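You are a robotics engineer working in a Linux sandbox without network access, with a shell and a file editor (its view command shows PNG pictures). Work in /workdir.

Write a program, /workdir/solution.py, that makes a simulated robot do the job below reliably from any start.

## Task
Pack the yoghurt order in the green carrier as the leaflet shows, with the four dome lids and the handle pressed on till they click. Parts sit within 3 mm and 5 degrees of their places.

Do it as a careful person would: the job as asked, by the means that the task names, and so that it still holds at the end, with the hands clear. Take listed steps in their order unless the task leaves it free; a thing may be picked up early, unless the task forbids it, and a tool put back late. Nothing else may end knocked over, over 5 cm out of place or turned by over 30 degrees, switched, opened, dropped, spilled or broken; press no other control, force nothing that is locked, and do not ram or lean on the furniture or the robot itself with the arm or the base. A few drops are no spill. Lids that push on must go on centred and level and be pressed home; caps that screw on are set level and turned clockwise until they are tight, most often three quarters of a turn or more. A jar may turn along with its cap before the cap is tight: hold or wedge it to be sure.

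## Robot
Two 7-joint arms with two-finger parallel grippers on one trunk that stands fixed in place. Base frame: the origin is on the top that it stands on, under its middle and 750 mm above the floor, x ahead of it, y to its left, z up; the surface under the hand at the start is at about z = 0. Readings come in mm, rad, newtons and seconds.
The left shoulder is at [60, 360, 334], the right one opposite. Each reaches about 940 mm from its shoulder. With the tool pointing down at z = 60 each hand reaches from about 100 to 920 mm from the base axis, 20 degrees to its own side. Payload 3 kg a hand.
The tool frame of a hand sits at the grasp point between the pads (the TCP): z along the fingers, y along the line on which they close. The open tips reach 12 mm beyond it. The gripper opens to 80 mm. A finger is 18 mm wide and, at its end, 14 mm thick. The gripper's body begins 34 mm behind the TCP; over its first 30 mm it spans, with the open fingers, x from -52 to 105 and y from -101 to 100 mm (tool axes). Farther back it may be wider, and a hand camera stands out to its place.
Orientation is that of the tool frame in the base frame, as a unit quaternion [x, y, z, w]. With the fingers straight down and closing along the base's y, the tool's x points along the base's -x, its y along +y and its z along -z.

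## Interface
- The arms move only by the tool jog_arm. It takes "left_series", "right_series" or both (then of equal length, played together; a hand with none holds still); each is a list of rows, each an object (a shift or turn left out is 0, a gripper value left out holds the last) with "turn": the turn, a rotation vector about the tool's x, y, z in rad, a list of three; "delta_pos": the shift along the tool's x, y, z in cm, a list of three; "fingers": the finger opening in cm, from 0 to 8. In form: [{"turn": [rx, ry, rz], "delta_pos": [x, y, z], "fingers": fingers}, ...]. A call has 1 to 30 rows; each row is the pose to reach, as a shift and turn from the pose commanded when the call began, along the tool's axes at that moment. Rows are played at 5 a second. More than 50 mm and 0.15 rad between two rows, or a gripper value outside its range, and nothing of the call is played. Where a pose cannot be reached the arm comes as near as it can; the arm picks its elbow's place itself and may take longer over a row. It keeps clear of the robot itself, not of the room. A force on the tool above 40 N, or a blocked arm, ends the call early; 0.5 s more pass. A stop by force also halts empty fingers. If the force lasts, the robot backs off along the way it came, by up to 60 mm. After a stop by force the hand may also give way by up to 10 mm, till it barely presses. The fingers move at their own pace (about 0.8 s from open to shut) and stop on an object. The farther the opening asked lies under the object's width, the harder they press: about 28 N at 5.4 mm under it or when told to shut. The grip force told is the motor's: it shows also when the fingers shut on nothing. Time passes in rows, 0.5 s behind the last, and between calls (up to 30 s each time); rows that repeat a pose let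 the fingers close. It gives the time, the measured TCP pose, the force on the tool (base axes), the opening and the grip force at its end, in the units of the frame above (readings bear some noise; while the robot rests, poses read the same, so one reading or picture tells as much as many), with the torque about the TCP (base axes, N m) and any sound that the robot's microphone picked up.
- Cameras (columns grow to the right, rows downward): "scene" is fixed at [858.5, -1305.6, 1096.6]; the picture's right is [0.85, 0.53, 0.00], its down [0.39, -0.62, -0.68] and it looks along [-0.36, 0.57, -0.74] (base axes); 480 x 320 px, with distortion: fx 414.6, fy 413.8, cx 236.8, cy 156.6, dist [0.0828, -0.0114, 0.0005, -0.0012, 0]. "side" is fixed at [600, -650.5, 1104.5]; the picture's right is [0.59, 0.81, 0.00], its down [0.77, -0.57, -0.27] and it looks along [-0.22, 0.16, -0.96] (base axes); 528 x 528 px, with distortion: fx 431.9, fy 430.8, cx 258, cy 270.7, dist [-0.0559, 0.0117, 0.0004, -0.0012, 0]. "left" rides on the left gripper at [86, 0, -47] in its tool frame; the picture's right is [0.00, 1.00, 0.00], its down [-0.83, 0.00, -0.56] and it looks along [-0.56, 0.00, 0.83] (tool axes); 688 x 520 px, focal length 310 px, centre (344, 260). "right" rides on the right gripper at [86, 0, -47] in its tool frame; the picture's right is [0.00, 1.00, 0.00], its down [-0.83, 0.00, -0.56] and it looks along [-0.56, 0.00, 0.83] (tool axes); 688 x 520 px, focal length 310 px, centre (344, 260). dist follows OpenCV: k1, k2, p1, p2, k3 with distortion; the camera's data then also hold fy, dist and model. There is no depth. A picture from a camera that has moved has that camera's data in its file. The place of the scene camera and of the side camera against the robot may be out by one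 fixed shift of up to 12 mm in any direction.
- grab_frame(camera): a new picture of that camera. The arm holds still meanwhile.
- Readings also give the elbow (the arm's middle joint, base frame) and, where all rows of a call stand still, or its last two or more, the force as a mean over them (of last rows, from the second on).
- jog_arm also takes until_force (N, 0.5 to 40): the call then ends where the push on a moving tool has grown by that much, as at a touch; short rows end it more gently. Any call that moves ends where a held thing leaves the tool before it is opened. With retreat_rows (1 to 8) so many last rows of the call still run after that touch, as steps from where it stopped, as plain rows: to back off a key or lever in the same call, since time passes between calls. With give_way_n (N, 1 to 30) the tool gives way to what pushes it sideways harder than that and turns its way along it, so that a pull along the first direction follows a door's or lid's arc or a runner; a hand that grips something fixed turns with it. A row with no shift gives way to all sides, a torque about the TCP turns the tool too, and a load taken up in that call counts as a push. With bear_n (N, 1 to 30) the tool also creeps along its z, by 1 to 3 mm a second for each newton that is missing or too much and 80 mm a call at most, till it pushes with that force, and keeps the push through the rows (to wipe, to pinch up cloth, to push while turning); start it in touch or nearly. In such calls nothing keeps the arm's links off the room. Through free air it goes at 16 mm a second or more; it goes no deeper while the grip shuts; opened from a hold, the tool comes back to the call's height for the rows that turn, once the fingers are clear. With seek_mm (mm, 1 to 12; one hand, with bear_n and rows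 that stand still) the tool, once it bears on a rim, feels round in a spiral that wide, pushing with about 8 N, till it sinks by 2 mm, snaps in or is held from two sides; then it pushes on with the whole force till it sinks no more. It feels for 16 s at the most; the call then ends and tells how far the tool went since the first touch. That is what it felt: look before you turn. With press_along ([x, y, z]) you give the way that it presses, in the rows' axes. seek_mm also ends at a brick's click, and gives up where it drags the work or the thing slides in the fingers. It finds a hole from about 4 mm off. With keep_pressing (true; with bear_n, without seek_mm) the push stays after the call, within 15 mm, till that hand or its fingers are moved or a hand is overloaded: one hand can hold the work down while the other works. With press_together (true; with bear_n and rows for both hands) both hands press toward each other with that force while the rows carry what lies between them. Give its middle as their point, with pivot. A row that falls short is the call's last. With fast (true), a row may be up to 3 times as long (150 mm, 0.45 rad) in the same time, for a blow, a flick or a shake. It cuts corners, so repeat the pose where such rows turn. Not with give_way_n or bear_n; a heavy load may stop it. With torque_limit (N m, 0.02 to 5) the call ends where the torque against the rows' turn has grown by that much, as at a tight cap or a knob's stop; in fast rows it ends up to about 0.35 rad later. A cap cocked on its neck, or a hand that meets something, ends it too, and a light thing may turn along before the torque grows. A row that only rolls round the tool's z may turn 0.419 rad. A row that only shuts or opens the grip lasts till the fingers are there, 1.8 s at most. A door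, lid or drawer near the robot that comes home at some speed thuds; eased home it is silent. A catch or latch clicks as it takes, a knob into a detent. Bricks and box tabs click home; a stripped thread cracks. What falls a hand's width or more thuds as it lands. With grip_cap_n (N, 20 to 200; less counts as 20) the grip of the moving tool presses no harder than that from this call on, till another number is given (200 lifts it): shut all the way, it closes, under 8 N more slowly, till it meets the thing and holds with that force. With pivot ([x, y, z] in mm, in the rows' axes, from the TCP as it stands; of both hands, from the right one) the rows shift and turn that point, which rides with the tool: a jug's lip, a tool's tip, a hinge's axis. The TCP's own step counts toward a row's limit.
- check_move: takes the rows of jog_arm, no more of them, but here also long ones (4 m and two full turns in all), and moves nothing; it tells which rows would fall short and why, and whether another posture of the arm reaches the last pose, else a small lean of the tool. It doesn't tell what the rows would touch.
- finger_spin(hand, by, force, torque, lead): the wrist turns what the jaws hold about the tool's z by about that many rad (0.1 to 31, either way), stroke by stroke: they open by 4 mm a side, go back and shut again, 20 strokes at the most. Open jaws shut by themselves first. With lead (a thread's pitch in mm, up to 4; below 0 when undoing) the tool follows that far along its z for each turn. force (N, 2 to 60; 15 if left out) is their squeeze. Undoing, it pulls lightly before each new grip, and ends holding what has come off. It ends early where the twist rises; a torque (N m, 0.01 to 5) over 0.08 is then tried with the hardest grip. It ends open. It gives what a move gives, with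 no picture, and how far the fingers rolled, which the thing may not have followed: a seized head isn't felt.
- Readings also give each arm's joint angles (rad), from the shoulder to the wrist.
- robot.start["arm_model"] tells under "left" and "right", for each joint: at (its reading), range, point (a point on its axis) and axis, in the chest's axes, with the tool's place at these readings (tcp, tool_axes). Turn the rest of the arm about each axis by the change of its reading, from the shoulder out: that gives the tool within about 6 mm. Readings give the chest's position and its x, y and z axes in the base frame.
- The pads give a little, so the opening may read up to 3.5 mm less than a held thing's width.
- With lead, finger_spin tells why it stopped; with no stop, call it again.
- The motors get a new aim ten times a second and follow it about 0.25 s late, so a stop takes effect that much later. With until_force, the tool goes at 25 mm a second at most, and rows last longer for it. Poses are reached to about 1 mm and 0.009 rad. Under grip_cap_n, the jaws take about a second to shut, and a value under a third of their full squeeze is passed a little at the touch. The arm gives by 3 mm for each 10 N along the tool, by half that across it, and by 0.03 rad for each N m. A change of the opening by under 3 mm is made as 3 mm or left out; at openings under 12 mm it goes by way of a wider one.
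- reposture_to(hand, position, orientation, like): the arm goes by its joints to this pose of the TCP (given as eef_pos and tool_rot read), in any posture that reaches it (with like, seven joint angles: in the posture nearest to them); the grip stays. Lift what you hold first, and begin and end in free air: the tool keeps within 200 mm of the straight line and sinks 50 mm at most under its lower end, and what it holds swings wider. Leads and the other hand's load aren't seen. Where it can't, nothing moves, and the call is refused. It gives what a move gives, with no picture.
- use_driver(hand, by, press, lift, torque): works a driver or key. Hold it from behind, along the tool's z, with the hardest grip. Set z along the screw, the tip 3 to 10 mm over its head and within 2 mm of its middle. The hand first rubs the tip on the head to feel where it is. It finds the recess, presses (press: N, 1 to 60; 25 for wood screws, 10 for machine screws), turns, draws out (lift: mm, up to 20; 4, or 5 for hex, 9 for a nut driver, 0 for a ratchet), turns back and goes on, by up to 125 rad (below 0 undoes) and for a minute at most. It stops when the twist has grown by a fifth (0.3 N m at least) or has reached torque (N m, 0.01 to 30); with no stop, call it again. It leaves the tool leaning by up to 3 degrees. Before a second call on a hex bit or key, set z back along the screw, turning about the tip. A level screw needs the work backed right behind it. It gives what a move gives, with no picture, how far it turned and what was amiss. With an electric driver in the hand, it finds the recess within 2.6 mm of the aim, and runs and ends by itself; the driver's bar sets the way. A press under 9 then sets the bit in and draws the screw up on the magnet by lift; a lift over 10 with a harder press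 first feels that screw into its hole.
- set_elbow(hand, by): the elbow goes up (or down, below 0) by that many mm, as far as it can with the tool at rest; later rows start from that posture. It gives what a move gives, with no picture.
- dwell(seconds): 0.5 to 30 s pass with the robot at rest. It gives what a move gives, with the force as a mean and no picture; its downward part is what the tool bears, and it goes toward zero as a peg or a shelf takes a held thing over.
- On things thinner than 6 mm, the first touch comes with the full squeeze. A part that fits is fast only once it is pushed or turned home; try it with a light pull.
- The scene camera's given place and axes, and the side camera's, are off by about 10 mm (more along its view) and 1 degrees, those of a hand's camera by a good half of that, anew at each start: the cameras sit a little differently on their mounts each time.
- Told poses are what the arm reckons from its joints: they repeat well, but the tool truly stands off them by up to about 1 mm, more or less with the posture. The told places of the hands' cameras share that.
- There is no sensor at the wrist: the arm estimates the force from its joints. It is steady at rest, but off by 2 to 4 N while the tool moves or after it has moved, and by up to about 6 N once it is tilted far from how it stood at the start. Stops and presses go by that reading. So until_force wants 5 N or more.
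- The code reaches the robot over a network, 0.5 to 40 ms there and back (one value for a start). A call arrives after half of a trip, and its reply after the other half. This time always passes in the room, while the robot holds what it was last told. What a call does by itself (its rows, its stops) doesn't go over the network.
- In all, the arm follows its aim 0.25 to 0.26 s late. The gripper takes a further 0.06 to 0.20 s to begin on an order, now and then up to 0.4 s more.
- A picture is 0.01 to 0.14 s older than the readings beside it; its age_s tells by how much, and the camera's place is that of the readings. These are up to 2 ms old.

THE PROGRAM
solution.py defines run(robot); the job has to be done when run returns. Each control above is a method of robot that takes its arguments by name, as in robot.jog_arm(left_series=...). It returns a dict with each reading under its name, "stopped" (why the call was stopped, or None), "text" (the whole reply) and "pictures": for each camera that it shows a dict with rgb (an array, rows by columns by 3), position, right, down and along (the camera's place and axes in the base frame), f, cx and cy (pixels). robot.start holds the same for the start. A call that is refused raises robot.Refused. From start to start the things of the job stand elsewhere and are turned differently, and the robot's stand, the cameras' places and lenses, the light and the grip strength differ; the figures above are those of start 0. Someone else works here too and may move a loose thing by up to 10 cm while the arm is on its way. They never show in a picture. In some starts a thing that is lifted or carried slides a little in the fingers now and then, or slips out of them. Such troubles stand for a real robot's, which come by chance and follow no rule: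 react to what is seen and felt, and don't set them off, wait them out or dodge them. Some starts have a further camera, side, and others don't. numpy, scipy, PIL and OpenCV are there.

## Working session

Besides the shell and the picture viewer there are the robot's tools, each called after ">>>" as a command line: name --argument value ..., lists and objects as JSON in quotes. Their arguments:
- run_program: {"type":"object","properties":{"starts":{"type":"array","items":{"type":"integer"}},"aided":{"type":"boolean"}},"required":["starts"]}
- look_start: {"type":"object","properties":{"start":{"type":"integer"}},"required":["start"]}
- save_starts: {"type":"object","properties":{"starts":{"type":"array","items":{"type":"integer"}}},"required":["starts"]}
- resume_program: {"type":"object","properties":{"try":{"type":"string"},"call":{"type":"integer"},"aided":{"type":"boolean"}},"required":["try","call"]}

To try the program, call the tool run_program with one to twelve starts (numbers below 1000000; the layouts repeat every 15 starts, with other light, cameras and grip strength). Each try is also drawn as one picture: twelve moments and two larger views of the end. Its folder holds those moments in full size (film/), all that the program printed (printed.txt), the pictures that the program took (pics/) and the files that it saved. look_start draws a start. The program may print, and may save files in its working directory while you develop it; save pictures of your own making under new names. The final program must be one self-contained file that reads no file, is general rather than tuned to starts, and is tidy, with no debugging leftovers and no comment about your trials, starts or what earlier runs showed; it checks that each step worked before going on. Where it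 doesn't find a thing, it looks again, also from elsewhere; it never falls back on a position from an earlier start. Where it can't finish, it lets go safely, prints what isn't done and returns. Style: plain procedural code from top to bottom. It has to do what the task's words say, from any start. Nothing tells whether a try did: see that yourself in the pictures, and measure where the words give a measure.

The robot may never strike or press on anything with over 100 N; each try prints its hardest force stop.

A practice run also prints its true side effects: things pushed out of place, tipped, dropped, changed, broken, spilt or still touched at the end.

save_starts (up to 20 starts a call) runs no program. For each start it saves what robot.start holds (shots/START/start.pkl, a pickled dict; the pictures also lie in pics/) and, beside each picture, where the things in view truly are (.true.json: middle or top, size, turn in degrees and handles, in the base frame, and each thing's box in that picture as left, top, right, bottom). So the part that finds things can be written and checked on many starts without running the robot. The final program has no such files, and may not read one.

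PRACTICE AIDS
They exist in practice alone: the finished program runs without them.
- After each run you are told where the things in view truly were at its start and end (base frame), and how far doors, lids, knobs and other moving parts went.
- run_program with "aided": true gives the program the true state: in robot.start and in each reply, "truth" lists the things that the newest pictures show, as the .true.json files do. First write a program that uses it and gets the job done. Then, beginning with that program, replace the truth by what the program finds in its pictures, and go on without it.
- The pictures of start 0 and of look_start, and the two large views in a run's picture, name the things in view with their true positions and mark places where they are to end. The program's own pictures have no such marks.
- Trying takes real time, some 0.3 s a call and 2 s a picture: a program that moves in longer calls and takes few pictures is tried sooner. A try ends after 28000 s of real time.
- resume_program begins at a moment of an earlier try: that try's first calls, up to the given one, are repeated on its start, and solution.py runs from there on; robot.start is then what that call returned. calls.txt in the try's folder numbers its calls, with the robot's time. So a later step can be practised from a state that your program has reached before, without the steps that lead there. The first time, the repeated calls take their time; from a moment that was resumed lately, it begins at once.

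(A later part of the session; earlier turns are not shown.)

```bash
cd /workdir; cat src/f_fit.py src/g_find.py
```

```text
# ---------------------------------------------------------------- pictures, and fitting shapes to them


def make_view(picture, gap):
    """A picture of the hand camera with its edge map and the tool's pose."""
    told = shift(*picture["position"])
    told[:3, :3] = Rotation.from_matrix(np.c_[picture["right"], picture["down"], picture["along"]]).as_matrix()
    colour = cv2.GaussianBlur(picture["rgb"].astype(np.float32), (0, 0), 0.7)
    across, down = cv2.Sobel(np.sqrt(colour + 8), -1, 1, 0), cv2.Sobel(np.sqrt(colour + 8), -1, 0, 1)
    tensor = np.dstack([(across * across).sum(2), (across * down).sum(2), (down * down).sum(2)])
    tensor /= np.percentile(tensor[..., 0] + tensor[..., 2], 35) + 0.1
    lens = picture["f"], np.array([picture["cx"], picture["cy"]]) - 0.5
    view = dict(rgb=picture["rgb"], colour=colour, tensor=tensor, lens=lens, tool=told @ np.linalg.inv(CAMERA), held=[])
    free = np.zeros(colour.shape[:2], np.uint8)
    free[4:-4, 4:-4] = 1
    for corners in box_corners(hand_boxes(gap)[:6]):
        outline = cv2.convexHull(pixels(view, carried(np.linalg.inv(CAMERA), corners)).astype(np.int32))
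        cv2.fillConvexPoly(free, outline, 0)
    view["free"] = cv2.erode(free, np.ones((13, 13), np.uint8), borderValue=1)
    return view


def grab(world):
    return world["robot"].grab_frame(camera="right")["pictures"]["right"]


def look(world):
    view = make_view(grab(world), finger_gap(world))
    if world["held"]:
        view["held"] = [dict(world["held"], pose=view["tool"] @ world["in_hand"])]
    return view


def camera_pose(world, view):
    return view["tool"] @ world["mount"]


def pixels(view, seen):
    focal, middle = view["lens"]
    return focal * seen[..., :2] / np.maximum(seen[..., 2:], 1) + middle


def project(world, view, points):
    return pixels(view, carried(np.linalg.inv(camera_pose(world, view)), points))


def sample(image, places, how=cv2.INTER_LINEAR):
    """An image's values at a table of pixel places; zero outside."""
    return cv2.remap(image, np.clip(places, -9, 9999).astype(np.float32), None, how)


def in_sight(world, view, points, others):
    """Which points lie in the picture and behind neither the fingers nor other things."""
    shown = sample(view["free"], project(world, view, points)[None], cv2.INTER_NEAREST)[0] > 0
    eye = camera_pose(world, view)[:3, 3]
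    for other in others + view["held"]:
        planes = HULLS[other["kind"]] @ np.linalg.inv(other["pose"])
        start, rate = points @ planes[:, :3].T + planes[:, 3], (eye - points) @ planes[:, :3].T
        cut = -start / np.where(np.abs(rate) < 1e-9, 1e-9, rate)
        enters, leaves = np.where(rate < 0, cut, 0).max(1), np.where(rate >= 0, cut, 1).min(1)
        shown &= np.maximum(enters, 0) >= leaves
    return shown


def measure(world, view, thing, others, reach):
    """For each edge point in sight: the picture's edges across it, and how motions shift it.

    The first is a table of edge strength (0 to 1) in quarter pixels, up to reach pixels to both
    sides. The second is in pixels for each step of the thing (6) and of the camera (6).
    """
    camera = camera_pose(world, view)
    points, ways = edges(thing["kind"], (np.linalg.inv(thing["pose"]) @ camera)[:3, 3])
    points, ways = carried(thing["pose"], points), ways @ thing["pose"][:3, :3].T
    shown = in_sight(world, view, points, others)
    if shown.sum() < 8:
        return np.zeros((0, 8 * reach + 1)), np.zeros((0, 12))
    points, ways = points[shown], ways[shown]
    seen = carried(np.linalg.inv(camera), points)
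    places = pixels(view, seen)
    normals = (project(world, view, points + ways / 10) - places) @ [[0, 1], [-1, 0]]
    normals /= norm(normals)[:, None] + 1e-9
    offsets = np.arange(-4 * reach - 1, 4 * reach + 2) / 4
    tensor = sample(view["tensor"], places[:, None] + offsets[:, None] * normals[:, None], cv2.INTER_LANCZOS4)
    u, v = normals[:, :1], normals[:, 1:]
    energy = u * u * tensor[..., 0] + 2 * u * v * tensor[..., 1] + v * v * tensor[..., 2]
    total = np.maximum(tensor[..., 0] + tensor[..., 2], 0)
    strength = np.maximum(4 * energy - 3 * total, 0) / (total + 6) * (0.7 + 0.3 * total / (total + 150))
    peaks = (energy[:, 1:-1] > energy[:, :-2]) & (energy[:, 1:-1] >= energy[:, 2:])
    pull = np.c_[normals, -(normals * seen[:, :2]).sum(1) / seen[:, Z]] * view["lens"][0] / seen[:, 2:]
    outside = pull @ camera[:3, :3].T
    slopes = np.c_[outside, np.cross(points - centre(thing), outside), -pull, -np.cross(seen, pull)]
    return np.minimum(strength[:, 1:-1], 1) * peaks, slopes


def smeared(table, width):
    """Each entry raised to the best of its neighbours along the row, the farther ones counting less."""
    best = table.copy()
    for step in range(1, min(int(10 * width), table.shape[1])):
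        fade = np.exp(-0.5 * (step / 4 / width) ** 2)
        np.maximum(best[:, step:], fade * table[:, :-step], out=best[:, step:])
        np.maximum(best[:, :-step], fade * table[:, step:], out=best[:, :-step])
    return best


def neighbours(world, thing):
    """The things that may hide part of this one."""
    return [other for other in world["things"] if other is not thing and other is not world["held"]
            and other["kind"] != "leaflet" and norm(centre(other) - centre(thing)) < 260]


def scored(world, thing, views, others):
    """The thing with its number of edge points in sight, and the share of them that the views bear out."""
    table = joined([measure(world, view, thing, others, 3) for view in views])[0]
    return dict(thing, score=smeared(table, 0.8)[:, 12].sum() / (len(table) + 4), points=len(table))


def fit(world, thing, views, spread, axes=None, others=None, mount_spread=(0,) * 6):
    """The thing moved to where its edges best meet those in the views, with a score from 0 to 1.

    spread tells how far its pose may be off along and about the axes, its own if none are given
    (mm, degrees), and mount_spread the same for the camera on the hand, which is corrected as well.
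    """
    others = neighbours(world, thing) if others is None else others
    axes = thing["pose"][:3, :3] if axes is None else axes
    thing = dict(thing, score=0.0, points=0)
    basis = np.diag(np.r_[spread, mount_spread] * np.tile(np.repeat([1, np.pi / 180], 3), 2))
    basis[:3], basis[3:6] = axes @ basis[:3], axes @ basis[3:6]
    basis = basis[:, basis.any(0)]
    taken = np.zeros(basis.shape[1])
    for scale, width in ((1, 0), (0.4, 0), (0.15, 0), (0, 1.2), (0, 0.8), (0, 0.6)):
        reach = 3
        if scale:
            slopes = joined([measure(world, view, thing, others, 1) for view in views])[1] @ basis
            reach += int(min(2.5 * scale * norm(slopes).mean(), 45)) if len(slopes) else 0
        table, slopes = joined([measure(world, view, thing, others, reach) for view in views])
        if len(table) == 0:
            return thing
        if scale:
            step = coarse_step(world["random"], table, slopes @ basis, taken, scale)
        else:
            step = fine_step(table, slopes @ basis, taken, width)
        taken += step
        thing["pose"] = stepped(thing["pose"], basis[:6] @ step, centre(thing))
        world["mount"] = world["mount"] @ stepped(np.eye(4), basis[6:] @ step)
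    return scored(world, thing, views, others)


def coarse_step(random, table, slopes, taken, scale):
    """Tries many steps at random, closing in on the one that brings most edge points onto edges."""
    rows = random.permutation(len(table))[:260]
    table, slopes = table[rows], slopes[rows]
    middle = table.shape[1] // 2
    mean, cover = np.zeros(len(taken)), scale ** 2 * np.eye(len(taken))
    for _ in range(5):
        width = np.sqrt(((slopes @ cover) * slopes).sum(1).mean()) / 5 + 0.6
        wide = np.pad(smeared(table, min(width, 3)), ((0, 0), (1, 1)))
        steps = random.multivariate_normal(mean, 1.3 * cover + 1e-6 * np.eye(len(taken)), 700)
        columns = np.clip(4 * steps @ slopes.T + middle + 1.5, 0, wide.shape[1] - 1).astype(int)
        gain = wide[np.arange(len(wide)), columns].mean(1) - 0.006 * norm(taken + steps) ** 2
        best = steps[np.argsort(-gain)[:25]]
        mean, cover = best[:8].mean(0), np.atleast_2d(np.cov(best.T))
    return mean


def fine_step(table, slopes, taken, width):
    """A least-squares step that takes each edge point to its nearest good edge."""
    offsets = (np.arange(table.shape[1]) - table.shape[1] // 2) / 4
    step = np.zeros(len(taken))
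    for _ in range(3):
        fits = table * np.exp(-0.5 * ((offsets - (slopes @ step)[:, None]) / width) ** 2)
        weighted = slopes.T * fits.max(1)
        step = np.linalg.solve(weighted @ slopes + np.eye(len(taken)), weighted @ offsets[fits.argmax(1)] - taken)
    return step


# ---------------------------------------------------------------- finding things

CELL = 2.0
MAP_X, MAP_Y = np.arange(40, 700, CELL), np.arange(-1100, 150, CELL)
YAWS = np.radians(np.arange(0, 180, 3))
COUNTS = {"leaflet": 1, "carrier": 1, "rack": 1, "handle": 1, "spoon": 4,
          "pot": 4, "honey": 2, "berry": 2, "granola": 2, "lid": 4}
LEAST_SCORE = {"carrier": 0.4, "rack": 0.4, "handle": 0.3, "spoon": 0.27,
               "pot": 0.36, "honey": 0.28, "berry": 0.28, "granola": 0.28, "lid": 0.25}

# A part's colour, and circles (radius, height) on which it shows.
COLOURS = {"pot": ("blue", [(25.1, 37), (26.2, 48)]), "honey": ("amber", [(17.1, 8), (17.1, 27)]),
           "berry": ("purple", [(12, 21.7), (21, 21.7)]), "granola": ("brown", [(12, 21.7), (21, 21.7)])}


def hue_is(colour, name):
    """Which of the RGB values have a part's colour."""
    red, green, blue = np.moveaxis(colour + 4.0, -1, 0)
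    if name == "green":
        return (green > 1.25 * red) & (green > 1.05 * blue)
    if name == "blue":
        return (blue > 1.45 * red) & (green > 1.22 * red)
    if name == "purple":
        return (red > 1.2 * green) & (blue > 1.15 * green)
    if name == "amber":
        return (red > 1.1 * green) & (green > 1.9 * blue)
    return (red > 1.1 * green) & (green > 1.05 * blue)


def from_above(world, views, level, feature):
    """The mean over the views of a feature of the table's map, with all taken to lie at one level."""
    points = grid(MAP_X, MAP_Y, [level]).reshape(len(MAP_X), len(MAP_Y), 3)
    total, count = 0, 0.3
    for view in views:
        places = project(world, view, points)
        eye = camera_pose(world, view)[:3, 3]
        valid = sample(view["free"], places) * (norm(points - eye) < 1.75 * (eye[Z] - level))
        total, count = total + valid * feature(sample(view["colour"], places)), count + valid
    return total / count


def edge_directions(colour):
    """Edges as complex numbers: twice their normal's angle, with a length from 0 to 1."""
    root = np.sqrt(colour + 8)
    slope = cv2.Sobel(root, -1, 0, 1) + 1j * cv2.Sobel(root, -1, 1, 0)
    return (slope ** 2).sum(2) / ((np.abs(slope) ** 2).sum(2) + 2.5)


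def peaks(score, count, apart):
    """Places and values of the highest peaks of a map."""
    score = score.astype(np.float32)
    top = score >= cv2.dilate(score, np.ones((int(2 * apart / CELL) + 1,) * 2, np.uint8))
    i, j = np.nonzero(top & (score > 1e-3))
    order = np.argsort(-score[i, j])[:count]
    return [(MAP_X[i[k]], MAP_Y[j[k]], score[i[k], j[k]]) for k in order]


def search(image, points, values, yaws, count, apart=20):
    """Poses (x, y, yaw) where a pattern of points with values best matches a map.

    A complex map and values hold edge directions, which turn with the pattern.
    """
    half = int(norm(points[:, :2]).max() / CELL) + 5
    scores = []
    for yaw in yaws:
        cells = np.round(carried(turn(Z, yaw), points)[:, :2] / CELL).astype(int) + half
        pattern = np.zeros((2 * half + 1,) * 2, complex)
        np.add.at(pattern, tuple(cells.T), values * (np.exp(2j * yaw) if np.iscomplexobj(values) else 1))
        scores.append(sum(
            cv2.filter2D(part(image).astype(np.float32), -1, cv2.GaussianBlur(part(pattern).copy(), (0, 0), 0.9),
                         borderType=cv2.BORDER_CONSTANT) for part in (np.real, np.imag)[:1 + np.iscomplexobj(values)]))
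    turned = np.take(yaws, np.argmax(scores, 0))
    return [(x, y, turned[np.searchsorted(MAP_X, x), np.searchsorted(MAP_Y, y)])
            for x, y, _ in peaks(np.max(scores, 0), count, apart)]


def directions(ways):
    return -(ways[:, X] + 1j * ways[:, Y]) ** 2


def carrier_guesses(world, views):
    """Where the map shows a green top with pockets."""
    length, width, top, openings = BLOCKS["carrier"]
    green = from_above(world, views, MAT_TOP + top, lambda colour: hue_is(colour, "green"))
    points = grid(span(-141, 141, CELL), span(-101, 101, CELL), [0])
    values = np.where((np.abs(points[:, :2]) < [length / 2, width / 2]).all(1), 1.0, -1.0)
    for x, y, radius in openings[:6]:
        values[norm(points[:, :2] - [x, y]) < radius] = 0
    return [shift(x, y, MAT_TOP) @ turn(Z, yaw) for x, y, yaw in search(green, points, values, YAWS, 1)]


def rack_guesses(world, views):
    length, width, top, _ = BLOCKS["rack"]
    points, ways = rectangle(0, 0, 0, length / 2, width / 2, CELL)
    image = from_above(world, views, MAT_TOP + top, edge_directions)
    return [shift(x, y, MAT_TOP) @ turn(Z, yaw) for x, y, yaw in search(image, points, directions(ways), YAWS, 8)]


def standing_guesses(world, views, kind):
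    """Where the map shows a circle like the part's top."""
    radius, top = PROFILES[kind][-1]
    points, ways = circle(0, 0, 0, radius, 90)
    image = from_above(world, views, MAT_TOP - 2 + top, edge_directions)
    return [shift(x, y, MAT_TOP - 2) for x, y, _ in search(image, points, directions(ways), [0.0], 40)]


def lying_guesses(world, views, kind):
    """Poses on its side, all round each patch of the part's colour."""
    name, circles = COLOURS[kind]
    radius, offset = np.mean(circles, 0)
    image = from_above(world, views, radius + 5, lambda colour: hue_is(colour, name))
    return [shift(x, y, radius + 5) @ turn(Z, yaw) @ turn(Y, np.radians(lean)) @ shift(z=-offset)
            for x, y, share in peaks(cv2.GaussianBlur(image, (0, 0), 4), 10, 40) if share > 0.15
            for yaw in np.arange(8) * np.pi / 4 for lean in (55, 85)]


def racked_guesses(world, kind):
    return [rack["pose"] @ turn(Z, yaw) @ shift(x, y, 4) for rack in things_of(world, "rack")
            for yaw in (0, np.pi) for x, y in RACK_SLOTS[kind]]


def guesses(world, views, kind):
    """Lists of poses that a thing may have, the likelier lists first, each with its spread."""
    if kind in BLOCKS:
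        yield (carrier_guesses if kind == "carrier" else rack_guesses)(world, views), [6, 6, 2, 0, 0, 2]
    elif kind in PLATES:
        yield racked_guesses(world, kind), [1.5, 1.5, 1.5, 1.5, 1.5, 2]
    else:
        yield standing_guesses(world, views, kind), [4, 4, 3, 9, 9, 0]
        if kind in ("pot", "honey"):
            yield lying_guesses(world, views, kind), [5, 5, 6, 11, 11, 0]


def shown_colours(world, thing, views, circles):
    """The colours that the views show on some circles of a round part, where these face the camera."""
    points = np.vstack([circle(0, 0, z, r, 24)[0] for r, z in circles])
    normals = np.where(points[:, 2:] > HEIGHTS[thing["kind"]], [0, 0, 1], points * [1, 1, 0] / norm(points[:, :2])[:, None])
    spots, colours = carried(thing["pose"], points), []
    for view in views:
        rays = (np.linalg.inv(thing["pose"]) @ camera_pose(world, view))[:3, 3] - points
        shown = ((normals * rays).sum(1) > 0.4 * norm(rays)) & in_sight(world, view, spots, neighbours(world, thing))
        colours.append(sample(view["colour"], project(world, view, spots)[None])[0][shown])
    return np.vstack(colours)


def colour_share(world, thing, views):
    """How much of the part's coloured area shows that colour; a third if the views show none of the area."""
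    if thing["kind"] not in COLOURS:
        return 1.0
    name, circles = COLOURS[thing["kind"]]
    hits = hue_is(shown_colours(world, thing, views, circles), name)
    return (hits.sum() + 1) / (len(hits) + 3)


def cap_end_first(world, jar, views):
    """A honey jar with its frame the right way up: the gold cap is less red than the honey."""
    redness = []
    for level in (5, 40):
        colours = shown_colours(world, jar, views, [(17, level)]) + 8
        redness.append(np.log(colours[:, 0] / colours[:, 1]).mean() if len(colours) else np.nan)
    trace("redness", np.array(redness) * 100)
    if redness[1] > redness[0] + 0.04:
        flipped = dict(jar, pose=jar["pose"] @ shift(z=HEIGHTS["honey"]) @ turn(Y, np.pi))
        return fit(world, flipped, views, small_spread(jar))
    return jar


def views_of(world, views, point, most=6):
    """The views that show a point best."""
    around = point + np.array([[0, 0, 0], [15, 15, 0], [-15, -15, 0]])
    seeing = [view for view in views if in_sight(world, view, around, []).all()]
    return sorted(seeing, key=lambda view: norm(camera_pose(world, view)[:3, 3] - point))[:most]


def things_of(world, kind):
    return [thing for thing in world["things"] if thing["kind"] == kind]


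def missing(world, kind):
    return COUNTS[kind] - len(things_of(world, kind))


def place_is_taken(world, thing):
    """Whether a known thing is in the middle of this one, or the other way round."""
    for other in world["things"]:
        for outer, inner in ((other, thing), (thing, other)):
            planes = HULLS[outer["kind"]] @ np.linalg.inv(outer["pose"])
            if (planes @ np.r_[centre(inner), 1]).max() < (0 if outer["kind"] in BLOCKS else 8):
                return True
    return False


def find_kind(world, views, kind):
    """Adds the missing things of one kind that the views show."""
    for poses, spread in guesses(world, views, kind):
        found = []
        for pose in poses:
            thing = dict(kind=kind, pose=pose, racked=kind in PLATES)
            near = views_of(world, views, centre(thing))
            if len(near) > 1 and not place_is_taken(world, thing) and colour_share(world, thing, near) > 0.12:
                thing = fit(world, thing, near, spread)
                if thing["score"] > 0.6 * LEAST_SCORE[kind]:
                    thing = fit(world, thing, near, np.multiply(spread, 0.6))
                    found += [thing] * int(colour_share(world, thing, near) > 0.2)
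        found.sort(key=lambda thing: -thing["score"])
        trace("cands", kind, [(round(t["score"], 2), *centre(t).round().astype(int).tolist()) for t in found[:8]])
        for thing in found:
            if missing(world, kind) and thing["score"] > LEAST_SCORE[kind] and not place_is_taken(world, thing):
                near = views_of(world, views, centre(thing))
                world["things"].append(cap_end_first(world, thing, near) if kind == "honey" else thing)
        if not missing(world, kind):
            return


def triangulated(world, first, second):
    """Points in space from the features that two views share."""
    sift = cv2.SIFT_create(contrastThreshold=0.02)
    (spots, marks), (other_spots, other_marks) = [
        sift.detectAndCompute(cv2.cvtColor(view["rgb"], cv2.COLOR_RGB2GRAY), view["free"]) for view in (first, second)]
    pairs = [a for a, b in cv2.BFMatcher().knnMatch(marks, other_marks, 2) if a.distance < 0.8 * b.distance]
    if not pairs:
        return np.zeros((0, 3))
    places = np.array([[spots[pair.queryIdx].pt, other_spots[pair.trainIdx].pt] for pair in pairs])
    rays = (places - first["lens"][1]) / first["lens"][0]
    cameras = [np.linalg.inv(camera_pose(world, view))[:3] for view in (first, second)]
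    points = cv2.triangulatePoints(*cameras, rays[:, 0].T, rays[:, 1].T)
    points = (points[:3] / points[3]).T
    return points[norm(project(world, first, points) - places[:, 0]) < 1]


def find_leaflet(world, views):
    """Adds the leaflet's stand, as the sloping plane with the most printed features."""
    points = np.vstack([triangulated(world, view, other) for i, view in enumerate(views) for other in views[:i][-3:]])
    points = points[(points[:, Z] > 15) & (points[:, Z] < 300) & (np.abs(points[:, X]) < 400)]
    best = []
    for yaw in np.radians(np.arange(-40, 41)):
        frame = turn(Z, yaw) @ turn(Y, LEAFLET_SLOPE)
        levels = points @ frame[:3, Z]
        for level in levels:
            on_plane = np.abs(levels - level) < 3.5
            if on_plane.sum() > len(best):
                best, foot = points[on_plane], turn(Z, yaw) @ shift(levels[on_plane].mean() / np.sin(LEAFLET_SLOPE))
    if len(best) > 15:
        along = np.sort(best @ foot[:3, Y])
        along = along[np.abs(along - np.median(along)) < 330]
        trace("leaflet", len(points), len(best), along[-1] - along[0])
        if along[-1] - along[0] > 280:
            world["things"].append(dict(kind="leaflet", pose=foot @ shift(y=(along[0] + along[-1]) / 2)))
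```

```bash
cd /workdir; cat src/h_plan.py src/i_see.py
```

```text
# ---------------------------------------------------------------- planning grips and ways

# Ways to grip a part: the turn about its axis, how high over its foot the fingertips end, its width
# there, the opening to take it with, and a cost.
GRIPS = {
    "pot": [(0, 35, 54, 76, 0)],
    "berry": [(0, 11, 50, 70, 0)],
    "granola": [(0, 11, 50, 70, 0)],
    "lid": [(0, 10.5, 58, 78, 0)],
    "honey": [(0, 26, 33, 54, 0), (0, 33, 33, 54, 1)],
    "spoon": [(90, 75, 23, 36, 0), (0, 80, 2, 20, 3)],
    "handle": [(0, 118, 4, 24, 0)],
}

# Where on its axis a part that has fallen over may be gripped.
SIDE_LEVELS = {"pot": (44, 30), "honey": (34, 24)}

# How deep a part goes into its seat, and how far short of that it may be let go.
SEAT_DEPTH = {"pot": 30, "berry": 8, "granola": 8, "lid": 18, "honey": 22, "spoon": 28, "handle": 26}
DROPS = {"pot": (0, 8), "honey": (0, 6, 12, 17), "spoon": (0, 8, 16)}
PICK_HOVER, PLACE_HOVER, LOOSE = 60, 25, 9


def refresh_obstacles(world):
    world["cloud"] = cloud_of([thing for thing in world["things"] if thing is not world["held"]])
    world["tree"] = cKDTree(world["cloud"])


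def cloud_of(things):
    """Points on the things and on the arm's own foot."""
    foot = [circle(*SHOULDER[:2], z, 72, 30)[0] for z in span(0, 260, 16)]
    return np.vstack(foot + [carried(thing["pose"], SURFACES[thing["kind"]]) for thing in things])


def moving_boxes(world):
    boxes = hand_boxes(finger_gap(world))
    if world["held"] is None:
        return boxes
    points = carried(world["in_hand"], SURFACES[world["held"]["kind"]])
    return np.concatenate([boxes, [[points.min(0), points.max(0)]]])


def spins(kind):
    """The turns about its own axis after which a part looks the same."""
    return turn(Z, np.radians(np.arange(0, 360, 180 if kind in PLATES else 15)))


def side_grip(level, lean, back):
    return shift(z=level) @ pointing_down(0, lean) @ shift(z=-back)


def grips(part):
    """The grips on a part, cheapest first, each with the tool's pose in the part's frame."""
    kind, found = part["kind"], []
    for yaw, tips, width, opening, cost in GRIPS[kind]:
        for lean in range(-30, 71, 10):
            level = tips + 12 * np.cos(np.radians(lean)) + 9 * abs(np.sin(np.radians(lean)))
            edge_on = (yaw == 90 and lean > 35) * (2 if lean < 45 else 12)
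            found.append(dict(pose=shift(z=level) @ pointing_down(yaw, lean), width=width, opening=opening,
                              cost=cost + abs(lean - 3) / 20 + edge_on))
    if kind in SIDE_LEVELS and tilt(part["pose"]) > 35:
        for level, lean, back in grid(SIDE_LEVELS[kind], [-100, -85, -70, -45, -40, 50, 55, 60, 75, 90], [0, 6]):
            found.append(dict(found[0], pose=side_grip(level, lean, back), cost=abs(lean) / 20 + (6 - back) / 12))
    return sorted(found, key=lambda grip: grip["cost"])


def levelled(part):
    """A part's pose; a round one is turned about its axis till its y is level."""
    pose = part["pose"]
    return pose if part["kind"] in PLATES else pose @ turn(Z, np.arctan2(pose[Z, Y], pose[Z, X]))


def raised(tools, height):
    """Tool poses moved upward, as far as that goes without a shift along the line of closing."""
    up = [0, 0, 1] - tools[..., Z, Y, None] * tools[..., :3, Y]
    return shift(*np.moveaxis(height * up / norm(up)[..., None], -1, 0)) @ tools


def best_reach(world, tools, gap, hover, cloud, floor, limit):
    """Of some tool poses the one best reached from above: its cost, index and hover posture."""
    boxes = hand_boxes(gap)
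    lowest = carried(tools, box_corners(boxes).reshape(-1, 3))[..., Z].min(-1)
    cloud = cloud[norm(cloud - tools[0, :3, 3]) < 420]
    best = limit, None, None
    for i in np.flatnonzero((lowest > floor + 1) & (tilt(tools) > 105) & (np.abs(tools[:, Z, Y]) < 0.5)):
        if hand_room(tools[i], boxes, cloud, -np.inf) < 1.5:
            continue
        path = np.array([raised(tools[i], share * hover) for share in (1, 0.5, 0.25, 0)])
        joints, cost = best_posture(world, path[[0, 3]], world["reading"]["right_joint angles"])
        if cost < best[0]:
            room = hand_room(path, boxes, cloud, -np.inf).min()
            cost += max(12 - room, 0) ** 2 / 20 + world["random"].uniform(0, world["doubt"])
            if room > 1.5 and cost < best[0]:
                best = cost, i, joints
    return best


def plan_pick(world, part, grip, limit):
    tools = levelled(part) @ spins(part["kind"]) @ grip["pose"]
    cloud = cloud_of([thing for thing in world["things"] if thing is not part])
    floor = np.clip(carried(part["pose"], SURFACES[part["kind"]])[:, Z].min() + 3, 3, MAT_TOP)
    cost, i, joints = best_reach(world, tools, grip["opening"], PICK_HOVER, cloud, floor, limit)
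    return None if i is None else dict(cost=cost, part=part, grip=grip, tool=tools[i], joints=joints)


def plan_place(world, part, grip, goals, limit):
    """The best way to bring a part, held like this, to one of the goals."""
    kind, best = part["kind"], None
    for goal in goals:
        seated = "seat" in goal
        cloud = cloud_of([thing for thing in world["things"] if thing is not part and not (seated and (
            thing["kind"] == "carrier" or norm(thing["pose"][:2, 3] - goal["poses"][0, :2, 3]) < 10))])
        floor = MAT_TOP + HEIGHTS["carrier"] * seated
        for drop in DROPS.get(kind, (0,)) if seated else (0,):
            poses = shift(z=drop) @ goal["poses"]
            hover = SEAT_DEPTH[kind] - drop + PLACE_HOVER if seated else PICK_HOVER
            extra = goal["cost"] + drop / 5
            if extra < limit:
                cost, i, joints = best_reach(world, poses @ grip["pose"], grip["width"] + LOOSE, hover, cloud, floor,
                                             limit - extra)
                if i is not None:
                    limit = cost + extra
                    best = dict(cost=limit, goal=goal, pose=poses[i], drop=drop, hover=hover, joints=joints)
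    return best


def plan_transfer(world, part, goals, limit=40):
    """The best pick of a part that lets it be brought to one of the goals."""
    best = None
    for grip in grips(part):
        pick = grip["cost"] + 1 < limit and plan_pick(world, part, grip, limit - grip["cost"] - 0.5)
        place = pick and plan_place(world, part, grip, goals, limit - grip["cost"] - pick["cost"])
        if place:
            limit = grip["cost"] + pick["cost"] + place["cost"]
            best = dict(pick, place=place, cost=limit)
    return best


def seat_pose(world, seat):
    return things_of(world, "carrier")[0]["pose"] @ shift(*seat)


def seat_goal(world, kind, seat):
    return dict(seat=seat, poses=seat_pose(world, seat) @ spins(kind), cost=0)


def spare_spots(world, part):
    """The middles of the roomiest free places on the mat."""
    others = cKDTree(cloud_of([thing for thing in world["things"] if thing is not part])[:, :2])
    spots = grid(MAP_X[::8], MAP_Y[::8])
    spots = spots[(spots @ world["mat"][:, :2].T + world["mat"][:, 2]).max(1) < -25]
    room = others.query(spots)[0]
    worth = np.minimum(room, 130) - np.abs(norm(spots - SHOULDER[:2]) - 480) / 4
    chosen = []
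    for i in np.argsort(-worth):
        if len(chosen) < 3 and room[i] > 50 and all(norm(spots[i] - other) > 70 for other in chosen):
            chosen.append(spots[i])
    return chosen


def spare_goals(world, part):
    """Goals where a round part can be left to be taken again: on its foot, or else with its top to the arm."""
    kind, goals = part["kind"], []
    for spot in spare_spots(world, part):
        goals.append(dict(poses=shift(*spot, MAT_TOP) @ spins(kind), cost=0))
        if kind in SIDE_LEVELS:
            inward = np.arctan2(SHOULDER[Y] - spot[Y], SHOULDER[X] - spot[X])
            lying = turn(Y, np.radians(84 if kind == "pot" else 90)) @ shift(z=-HEIGHTS[kind] / 2)
            level = MAT_TOP - carried(lying, SURFACES[kind])[:, Z].min()
            poses = shift(*spot, level) @ turn(Z, inward + np.radians([0, 30, -30, 60, -60])) @ lying
            righting = dict(grips(part)[0], pose=side_grip(SIDE_LEVELS[kind][0], 60, 6))
            goals += [dict(poses=pose @ turn(Z, [0, np.pi]), cost=15) for pose in poses
                      if plan_pick(world, dict(part, pose=pose), righting, 6)]
    return goals


def plan_next(world, kind, seat):
    """The best plan to fill a seat; or else to move a part to where it can be gripped better."""
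    parts = [thing for thing in things_of(world, kind) if "seat" not in thing]
    parts.sort(key=lambda part: tilt(part["pose"]) > 35)
    best = None
    for part in parts:
        best = plan_transfer(world, part, [seat_goal(world, kind, seat)], best["cost"] if best else 30) or best
    for part in parts:
        if best is None and kind in PROFILES:
            best = plan_transfer(world, part, spare_goals(world, part))
    return best


# ---------------------------------------------------------------- looking about

SURVEY = [((x, y, 20), 375, (y - SHOULDER[Y]) / 14, lean)
          for x, lean, way in ((230, 48, 1), (480, 28, -1)) for y in range(-880, 0, 160)[::way]]
AROUND = [(290, 0, 34), (290, 70, 25), (290, -80, 25), (310, 170, -8), (300, -20, 55)]


def look_at(world, target, distance, yaw, lean):
    """A list with a view of a point from about that way; empty if the arm can't take one."""
    for farther, turned, leaned in sorted(grid([0, 60], [0, 25, -25, 60, -60, 180], [0, 15, -15, -35]),
                                          key=lambda change: np.abs(change) @ [0.5, 0.6, 1]):
        aim = CAMERA @ [0, -0.12 * (distance + farther), distance + farther, 1]
        tool = shift(*target) @ pointing_down(yaw + turned, lean + leaned) @ shift(*-aim[:3])
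        if hand_room(tool, moving_boxes(world), world["cloud"], max(world["floor"], 100)) > 20:
            joints, cost = best_posture(world, tool[None], world["reading"]["right_joint angles"])
            if cost < 5 and np.abs(joints[4]) < 2 and travel(world, joints):
                return [look(world)]
    return []


def survey(world, twist=0):
    """Views of the whole table."""
    return [view for target, distance, yaw, lean in SURVEY for view in look_at(world, target, distance, yaw + twist, lean)]


def look_around(world, target, count=3, twist=0):
    return [view for distance, yaw, lean in AROUND[:count] for view in look_at(world, target, distance, yaw + twist, lean)]


def calibrate(world, views, twist):
    """Finds the carrier, and from views all round it where the camera sits on the hand."""
    world["mount"] = CAMERA
    for pose in carrier_guesses(world, views):
        around = look_around(world, pose[:3, 3] + [0, 0, HEIGHTS["carrier"]], len(AROUND), twist)
        if len(around) > 2:
            carrier = fit(world, dict(kind="carrier", pose=pose), around[:1], [8, 8, 6, 0, 0, 2])
            carrier["pose"][Z, 3] = MAT_TOP
            views += around
            for share in (1, 0.4):
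                carrier = fit(world, carrier, views_of(world, views, centre(carrier), 10),
                              share * np.array([6, 6, 0, 0, 0, 1]), mount_spread=share * np.array([4, 4, 7, 0.5, 0.5, 0.5]))
            trace("calibrated", carrier["score"], carrier["pose"][:3, 3], between(CAMERA, world["mount"]))
            if carrier["score"] > 0.45:
                world["things"].append(carrier)
                return True
    return False


def find_missing(world, views):
    for kind in COUNTS:
        if missing(world, kind) and kind == "leaflet":
            find_leaflet(world, views)
        elif missing(world, kind):
            find_kind(world, views, kind)
    refresh_obstacles(world)


def take_stock(world):
    """Looks over the table till all things are found, and tells whether the job can begin."""
    for twist in (0, 30, -30):
        views = survey(world, twist)
        if things_of(world, "carrier") or calibrate(world, views, twist):
            find_missing(world, views)
        trace("stock", twist, {kind: missing(world, kind) for kind in COUNTS if missing(world, kind)})
        if not any(missing(world, kind) for kind in COUNTS):
            break
    if missing(world, "carrier") or missing(world, "leaflet"):
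        return False
    on_mat = [carried(thing["pose"], SURFACES[thing["kind"]])[:, :2] for thing in world["things"]
              if tilt(thing["pose"]) < 4 and abs(thing["pose"][Z, 3] - MAT_TOP) < 4]
    world["mat"], world["floor"] = hull_planes(np.vstack(on_mat)), MAT_TOP
    return True


def is_there(world, thing, views, share=0.75):
    return thing["score"] > share * LEAST_SCORE[thing["kind"]] and colour_share(world, thing, views) > 0.12


def forget(world, thing):
    world["things"] = [other for other in world["things"] if other is not thing]


def follow(world, kind, views, search_too=False):
    """Moves the carrier or the rack, with all in it, to where the views show it, and tells whether they do."""
    for block in things_of(world, kind):
        seen = fit(world, block, views, small_spread(block))
        if search_too and not is_there(world, seen, views, 1):
            anew = dict(world, things=[])
            find_kind(anew, views, kind)
            seen = (anew["things"] or [seen])[0]
            if seen["pose"][:3, X] @ block["pose"][:3, X] < 0:
                seen["pose"] = seen["pose"] @ turn(Z, np.pi)
        trace(kind, seen["score"], seen["points"], (seen["pose"] - block["pose"])[:3, 3])
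        if is_there(world, seen, views):
            move = seen["pose"] @ np.linalg.inv(block["pose"])
            for thing in world["things"]:
                if thing is block or thing.get("seat" if kind == "carrier" else "racked"):
                    thing["pose"] = move @ thing["pose"]
            return True
    return False


def update_things(world, views):
    """Checks the loose things that the views show, and finds those that are gone or missing."""
    for thing in world["things"]:
        near = views_of(world, views, centre(thing))
        if len(near) < 2 or thing["kind"] == "leaflet" or "seat" in thing or thing is world["held"]:
            continue
        if thing["kind"] in BLOCKS:
            follow(world, thing["kind"], near, True)
            continue
        seen = fit(world, thing, near, small_spread(thing))
        if is_there(world, seen, near, 0.9):
            thing.update(seen)
        elif seen["points"] > 30:
            trace("gone", thing["kind"], centre(thing), seen["score"])
            forget(world, thing)
    find_missing(world, views)


def look_again(world, place, kind):
    """Looks round a place, and then over the whole table, till no thing of the kind is missing."""
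    twist = world["random"].uniform(-25, 25)
    views = look_around(world, [*place[:2], 30], 3, twist)
    update_things(world, views)
    if missing(world, kind):
        update_things(world, views + survey(world, twist))
        world["vain_searches"] += missing(world, kind) > 0


def small_spread(thing):
    if thing["kind"] in BLOCKS:
        return [2, 2, 1, 0, 0, 0.7]
    if thing["kind"] in PLATES:
        return [0.7] * 6 if thing.get("racked") else [2, 2, 2, 2, 2, 2]
    return [2.5, 2.5, 1.8, 3, 3, 0]
```

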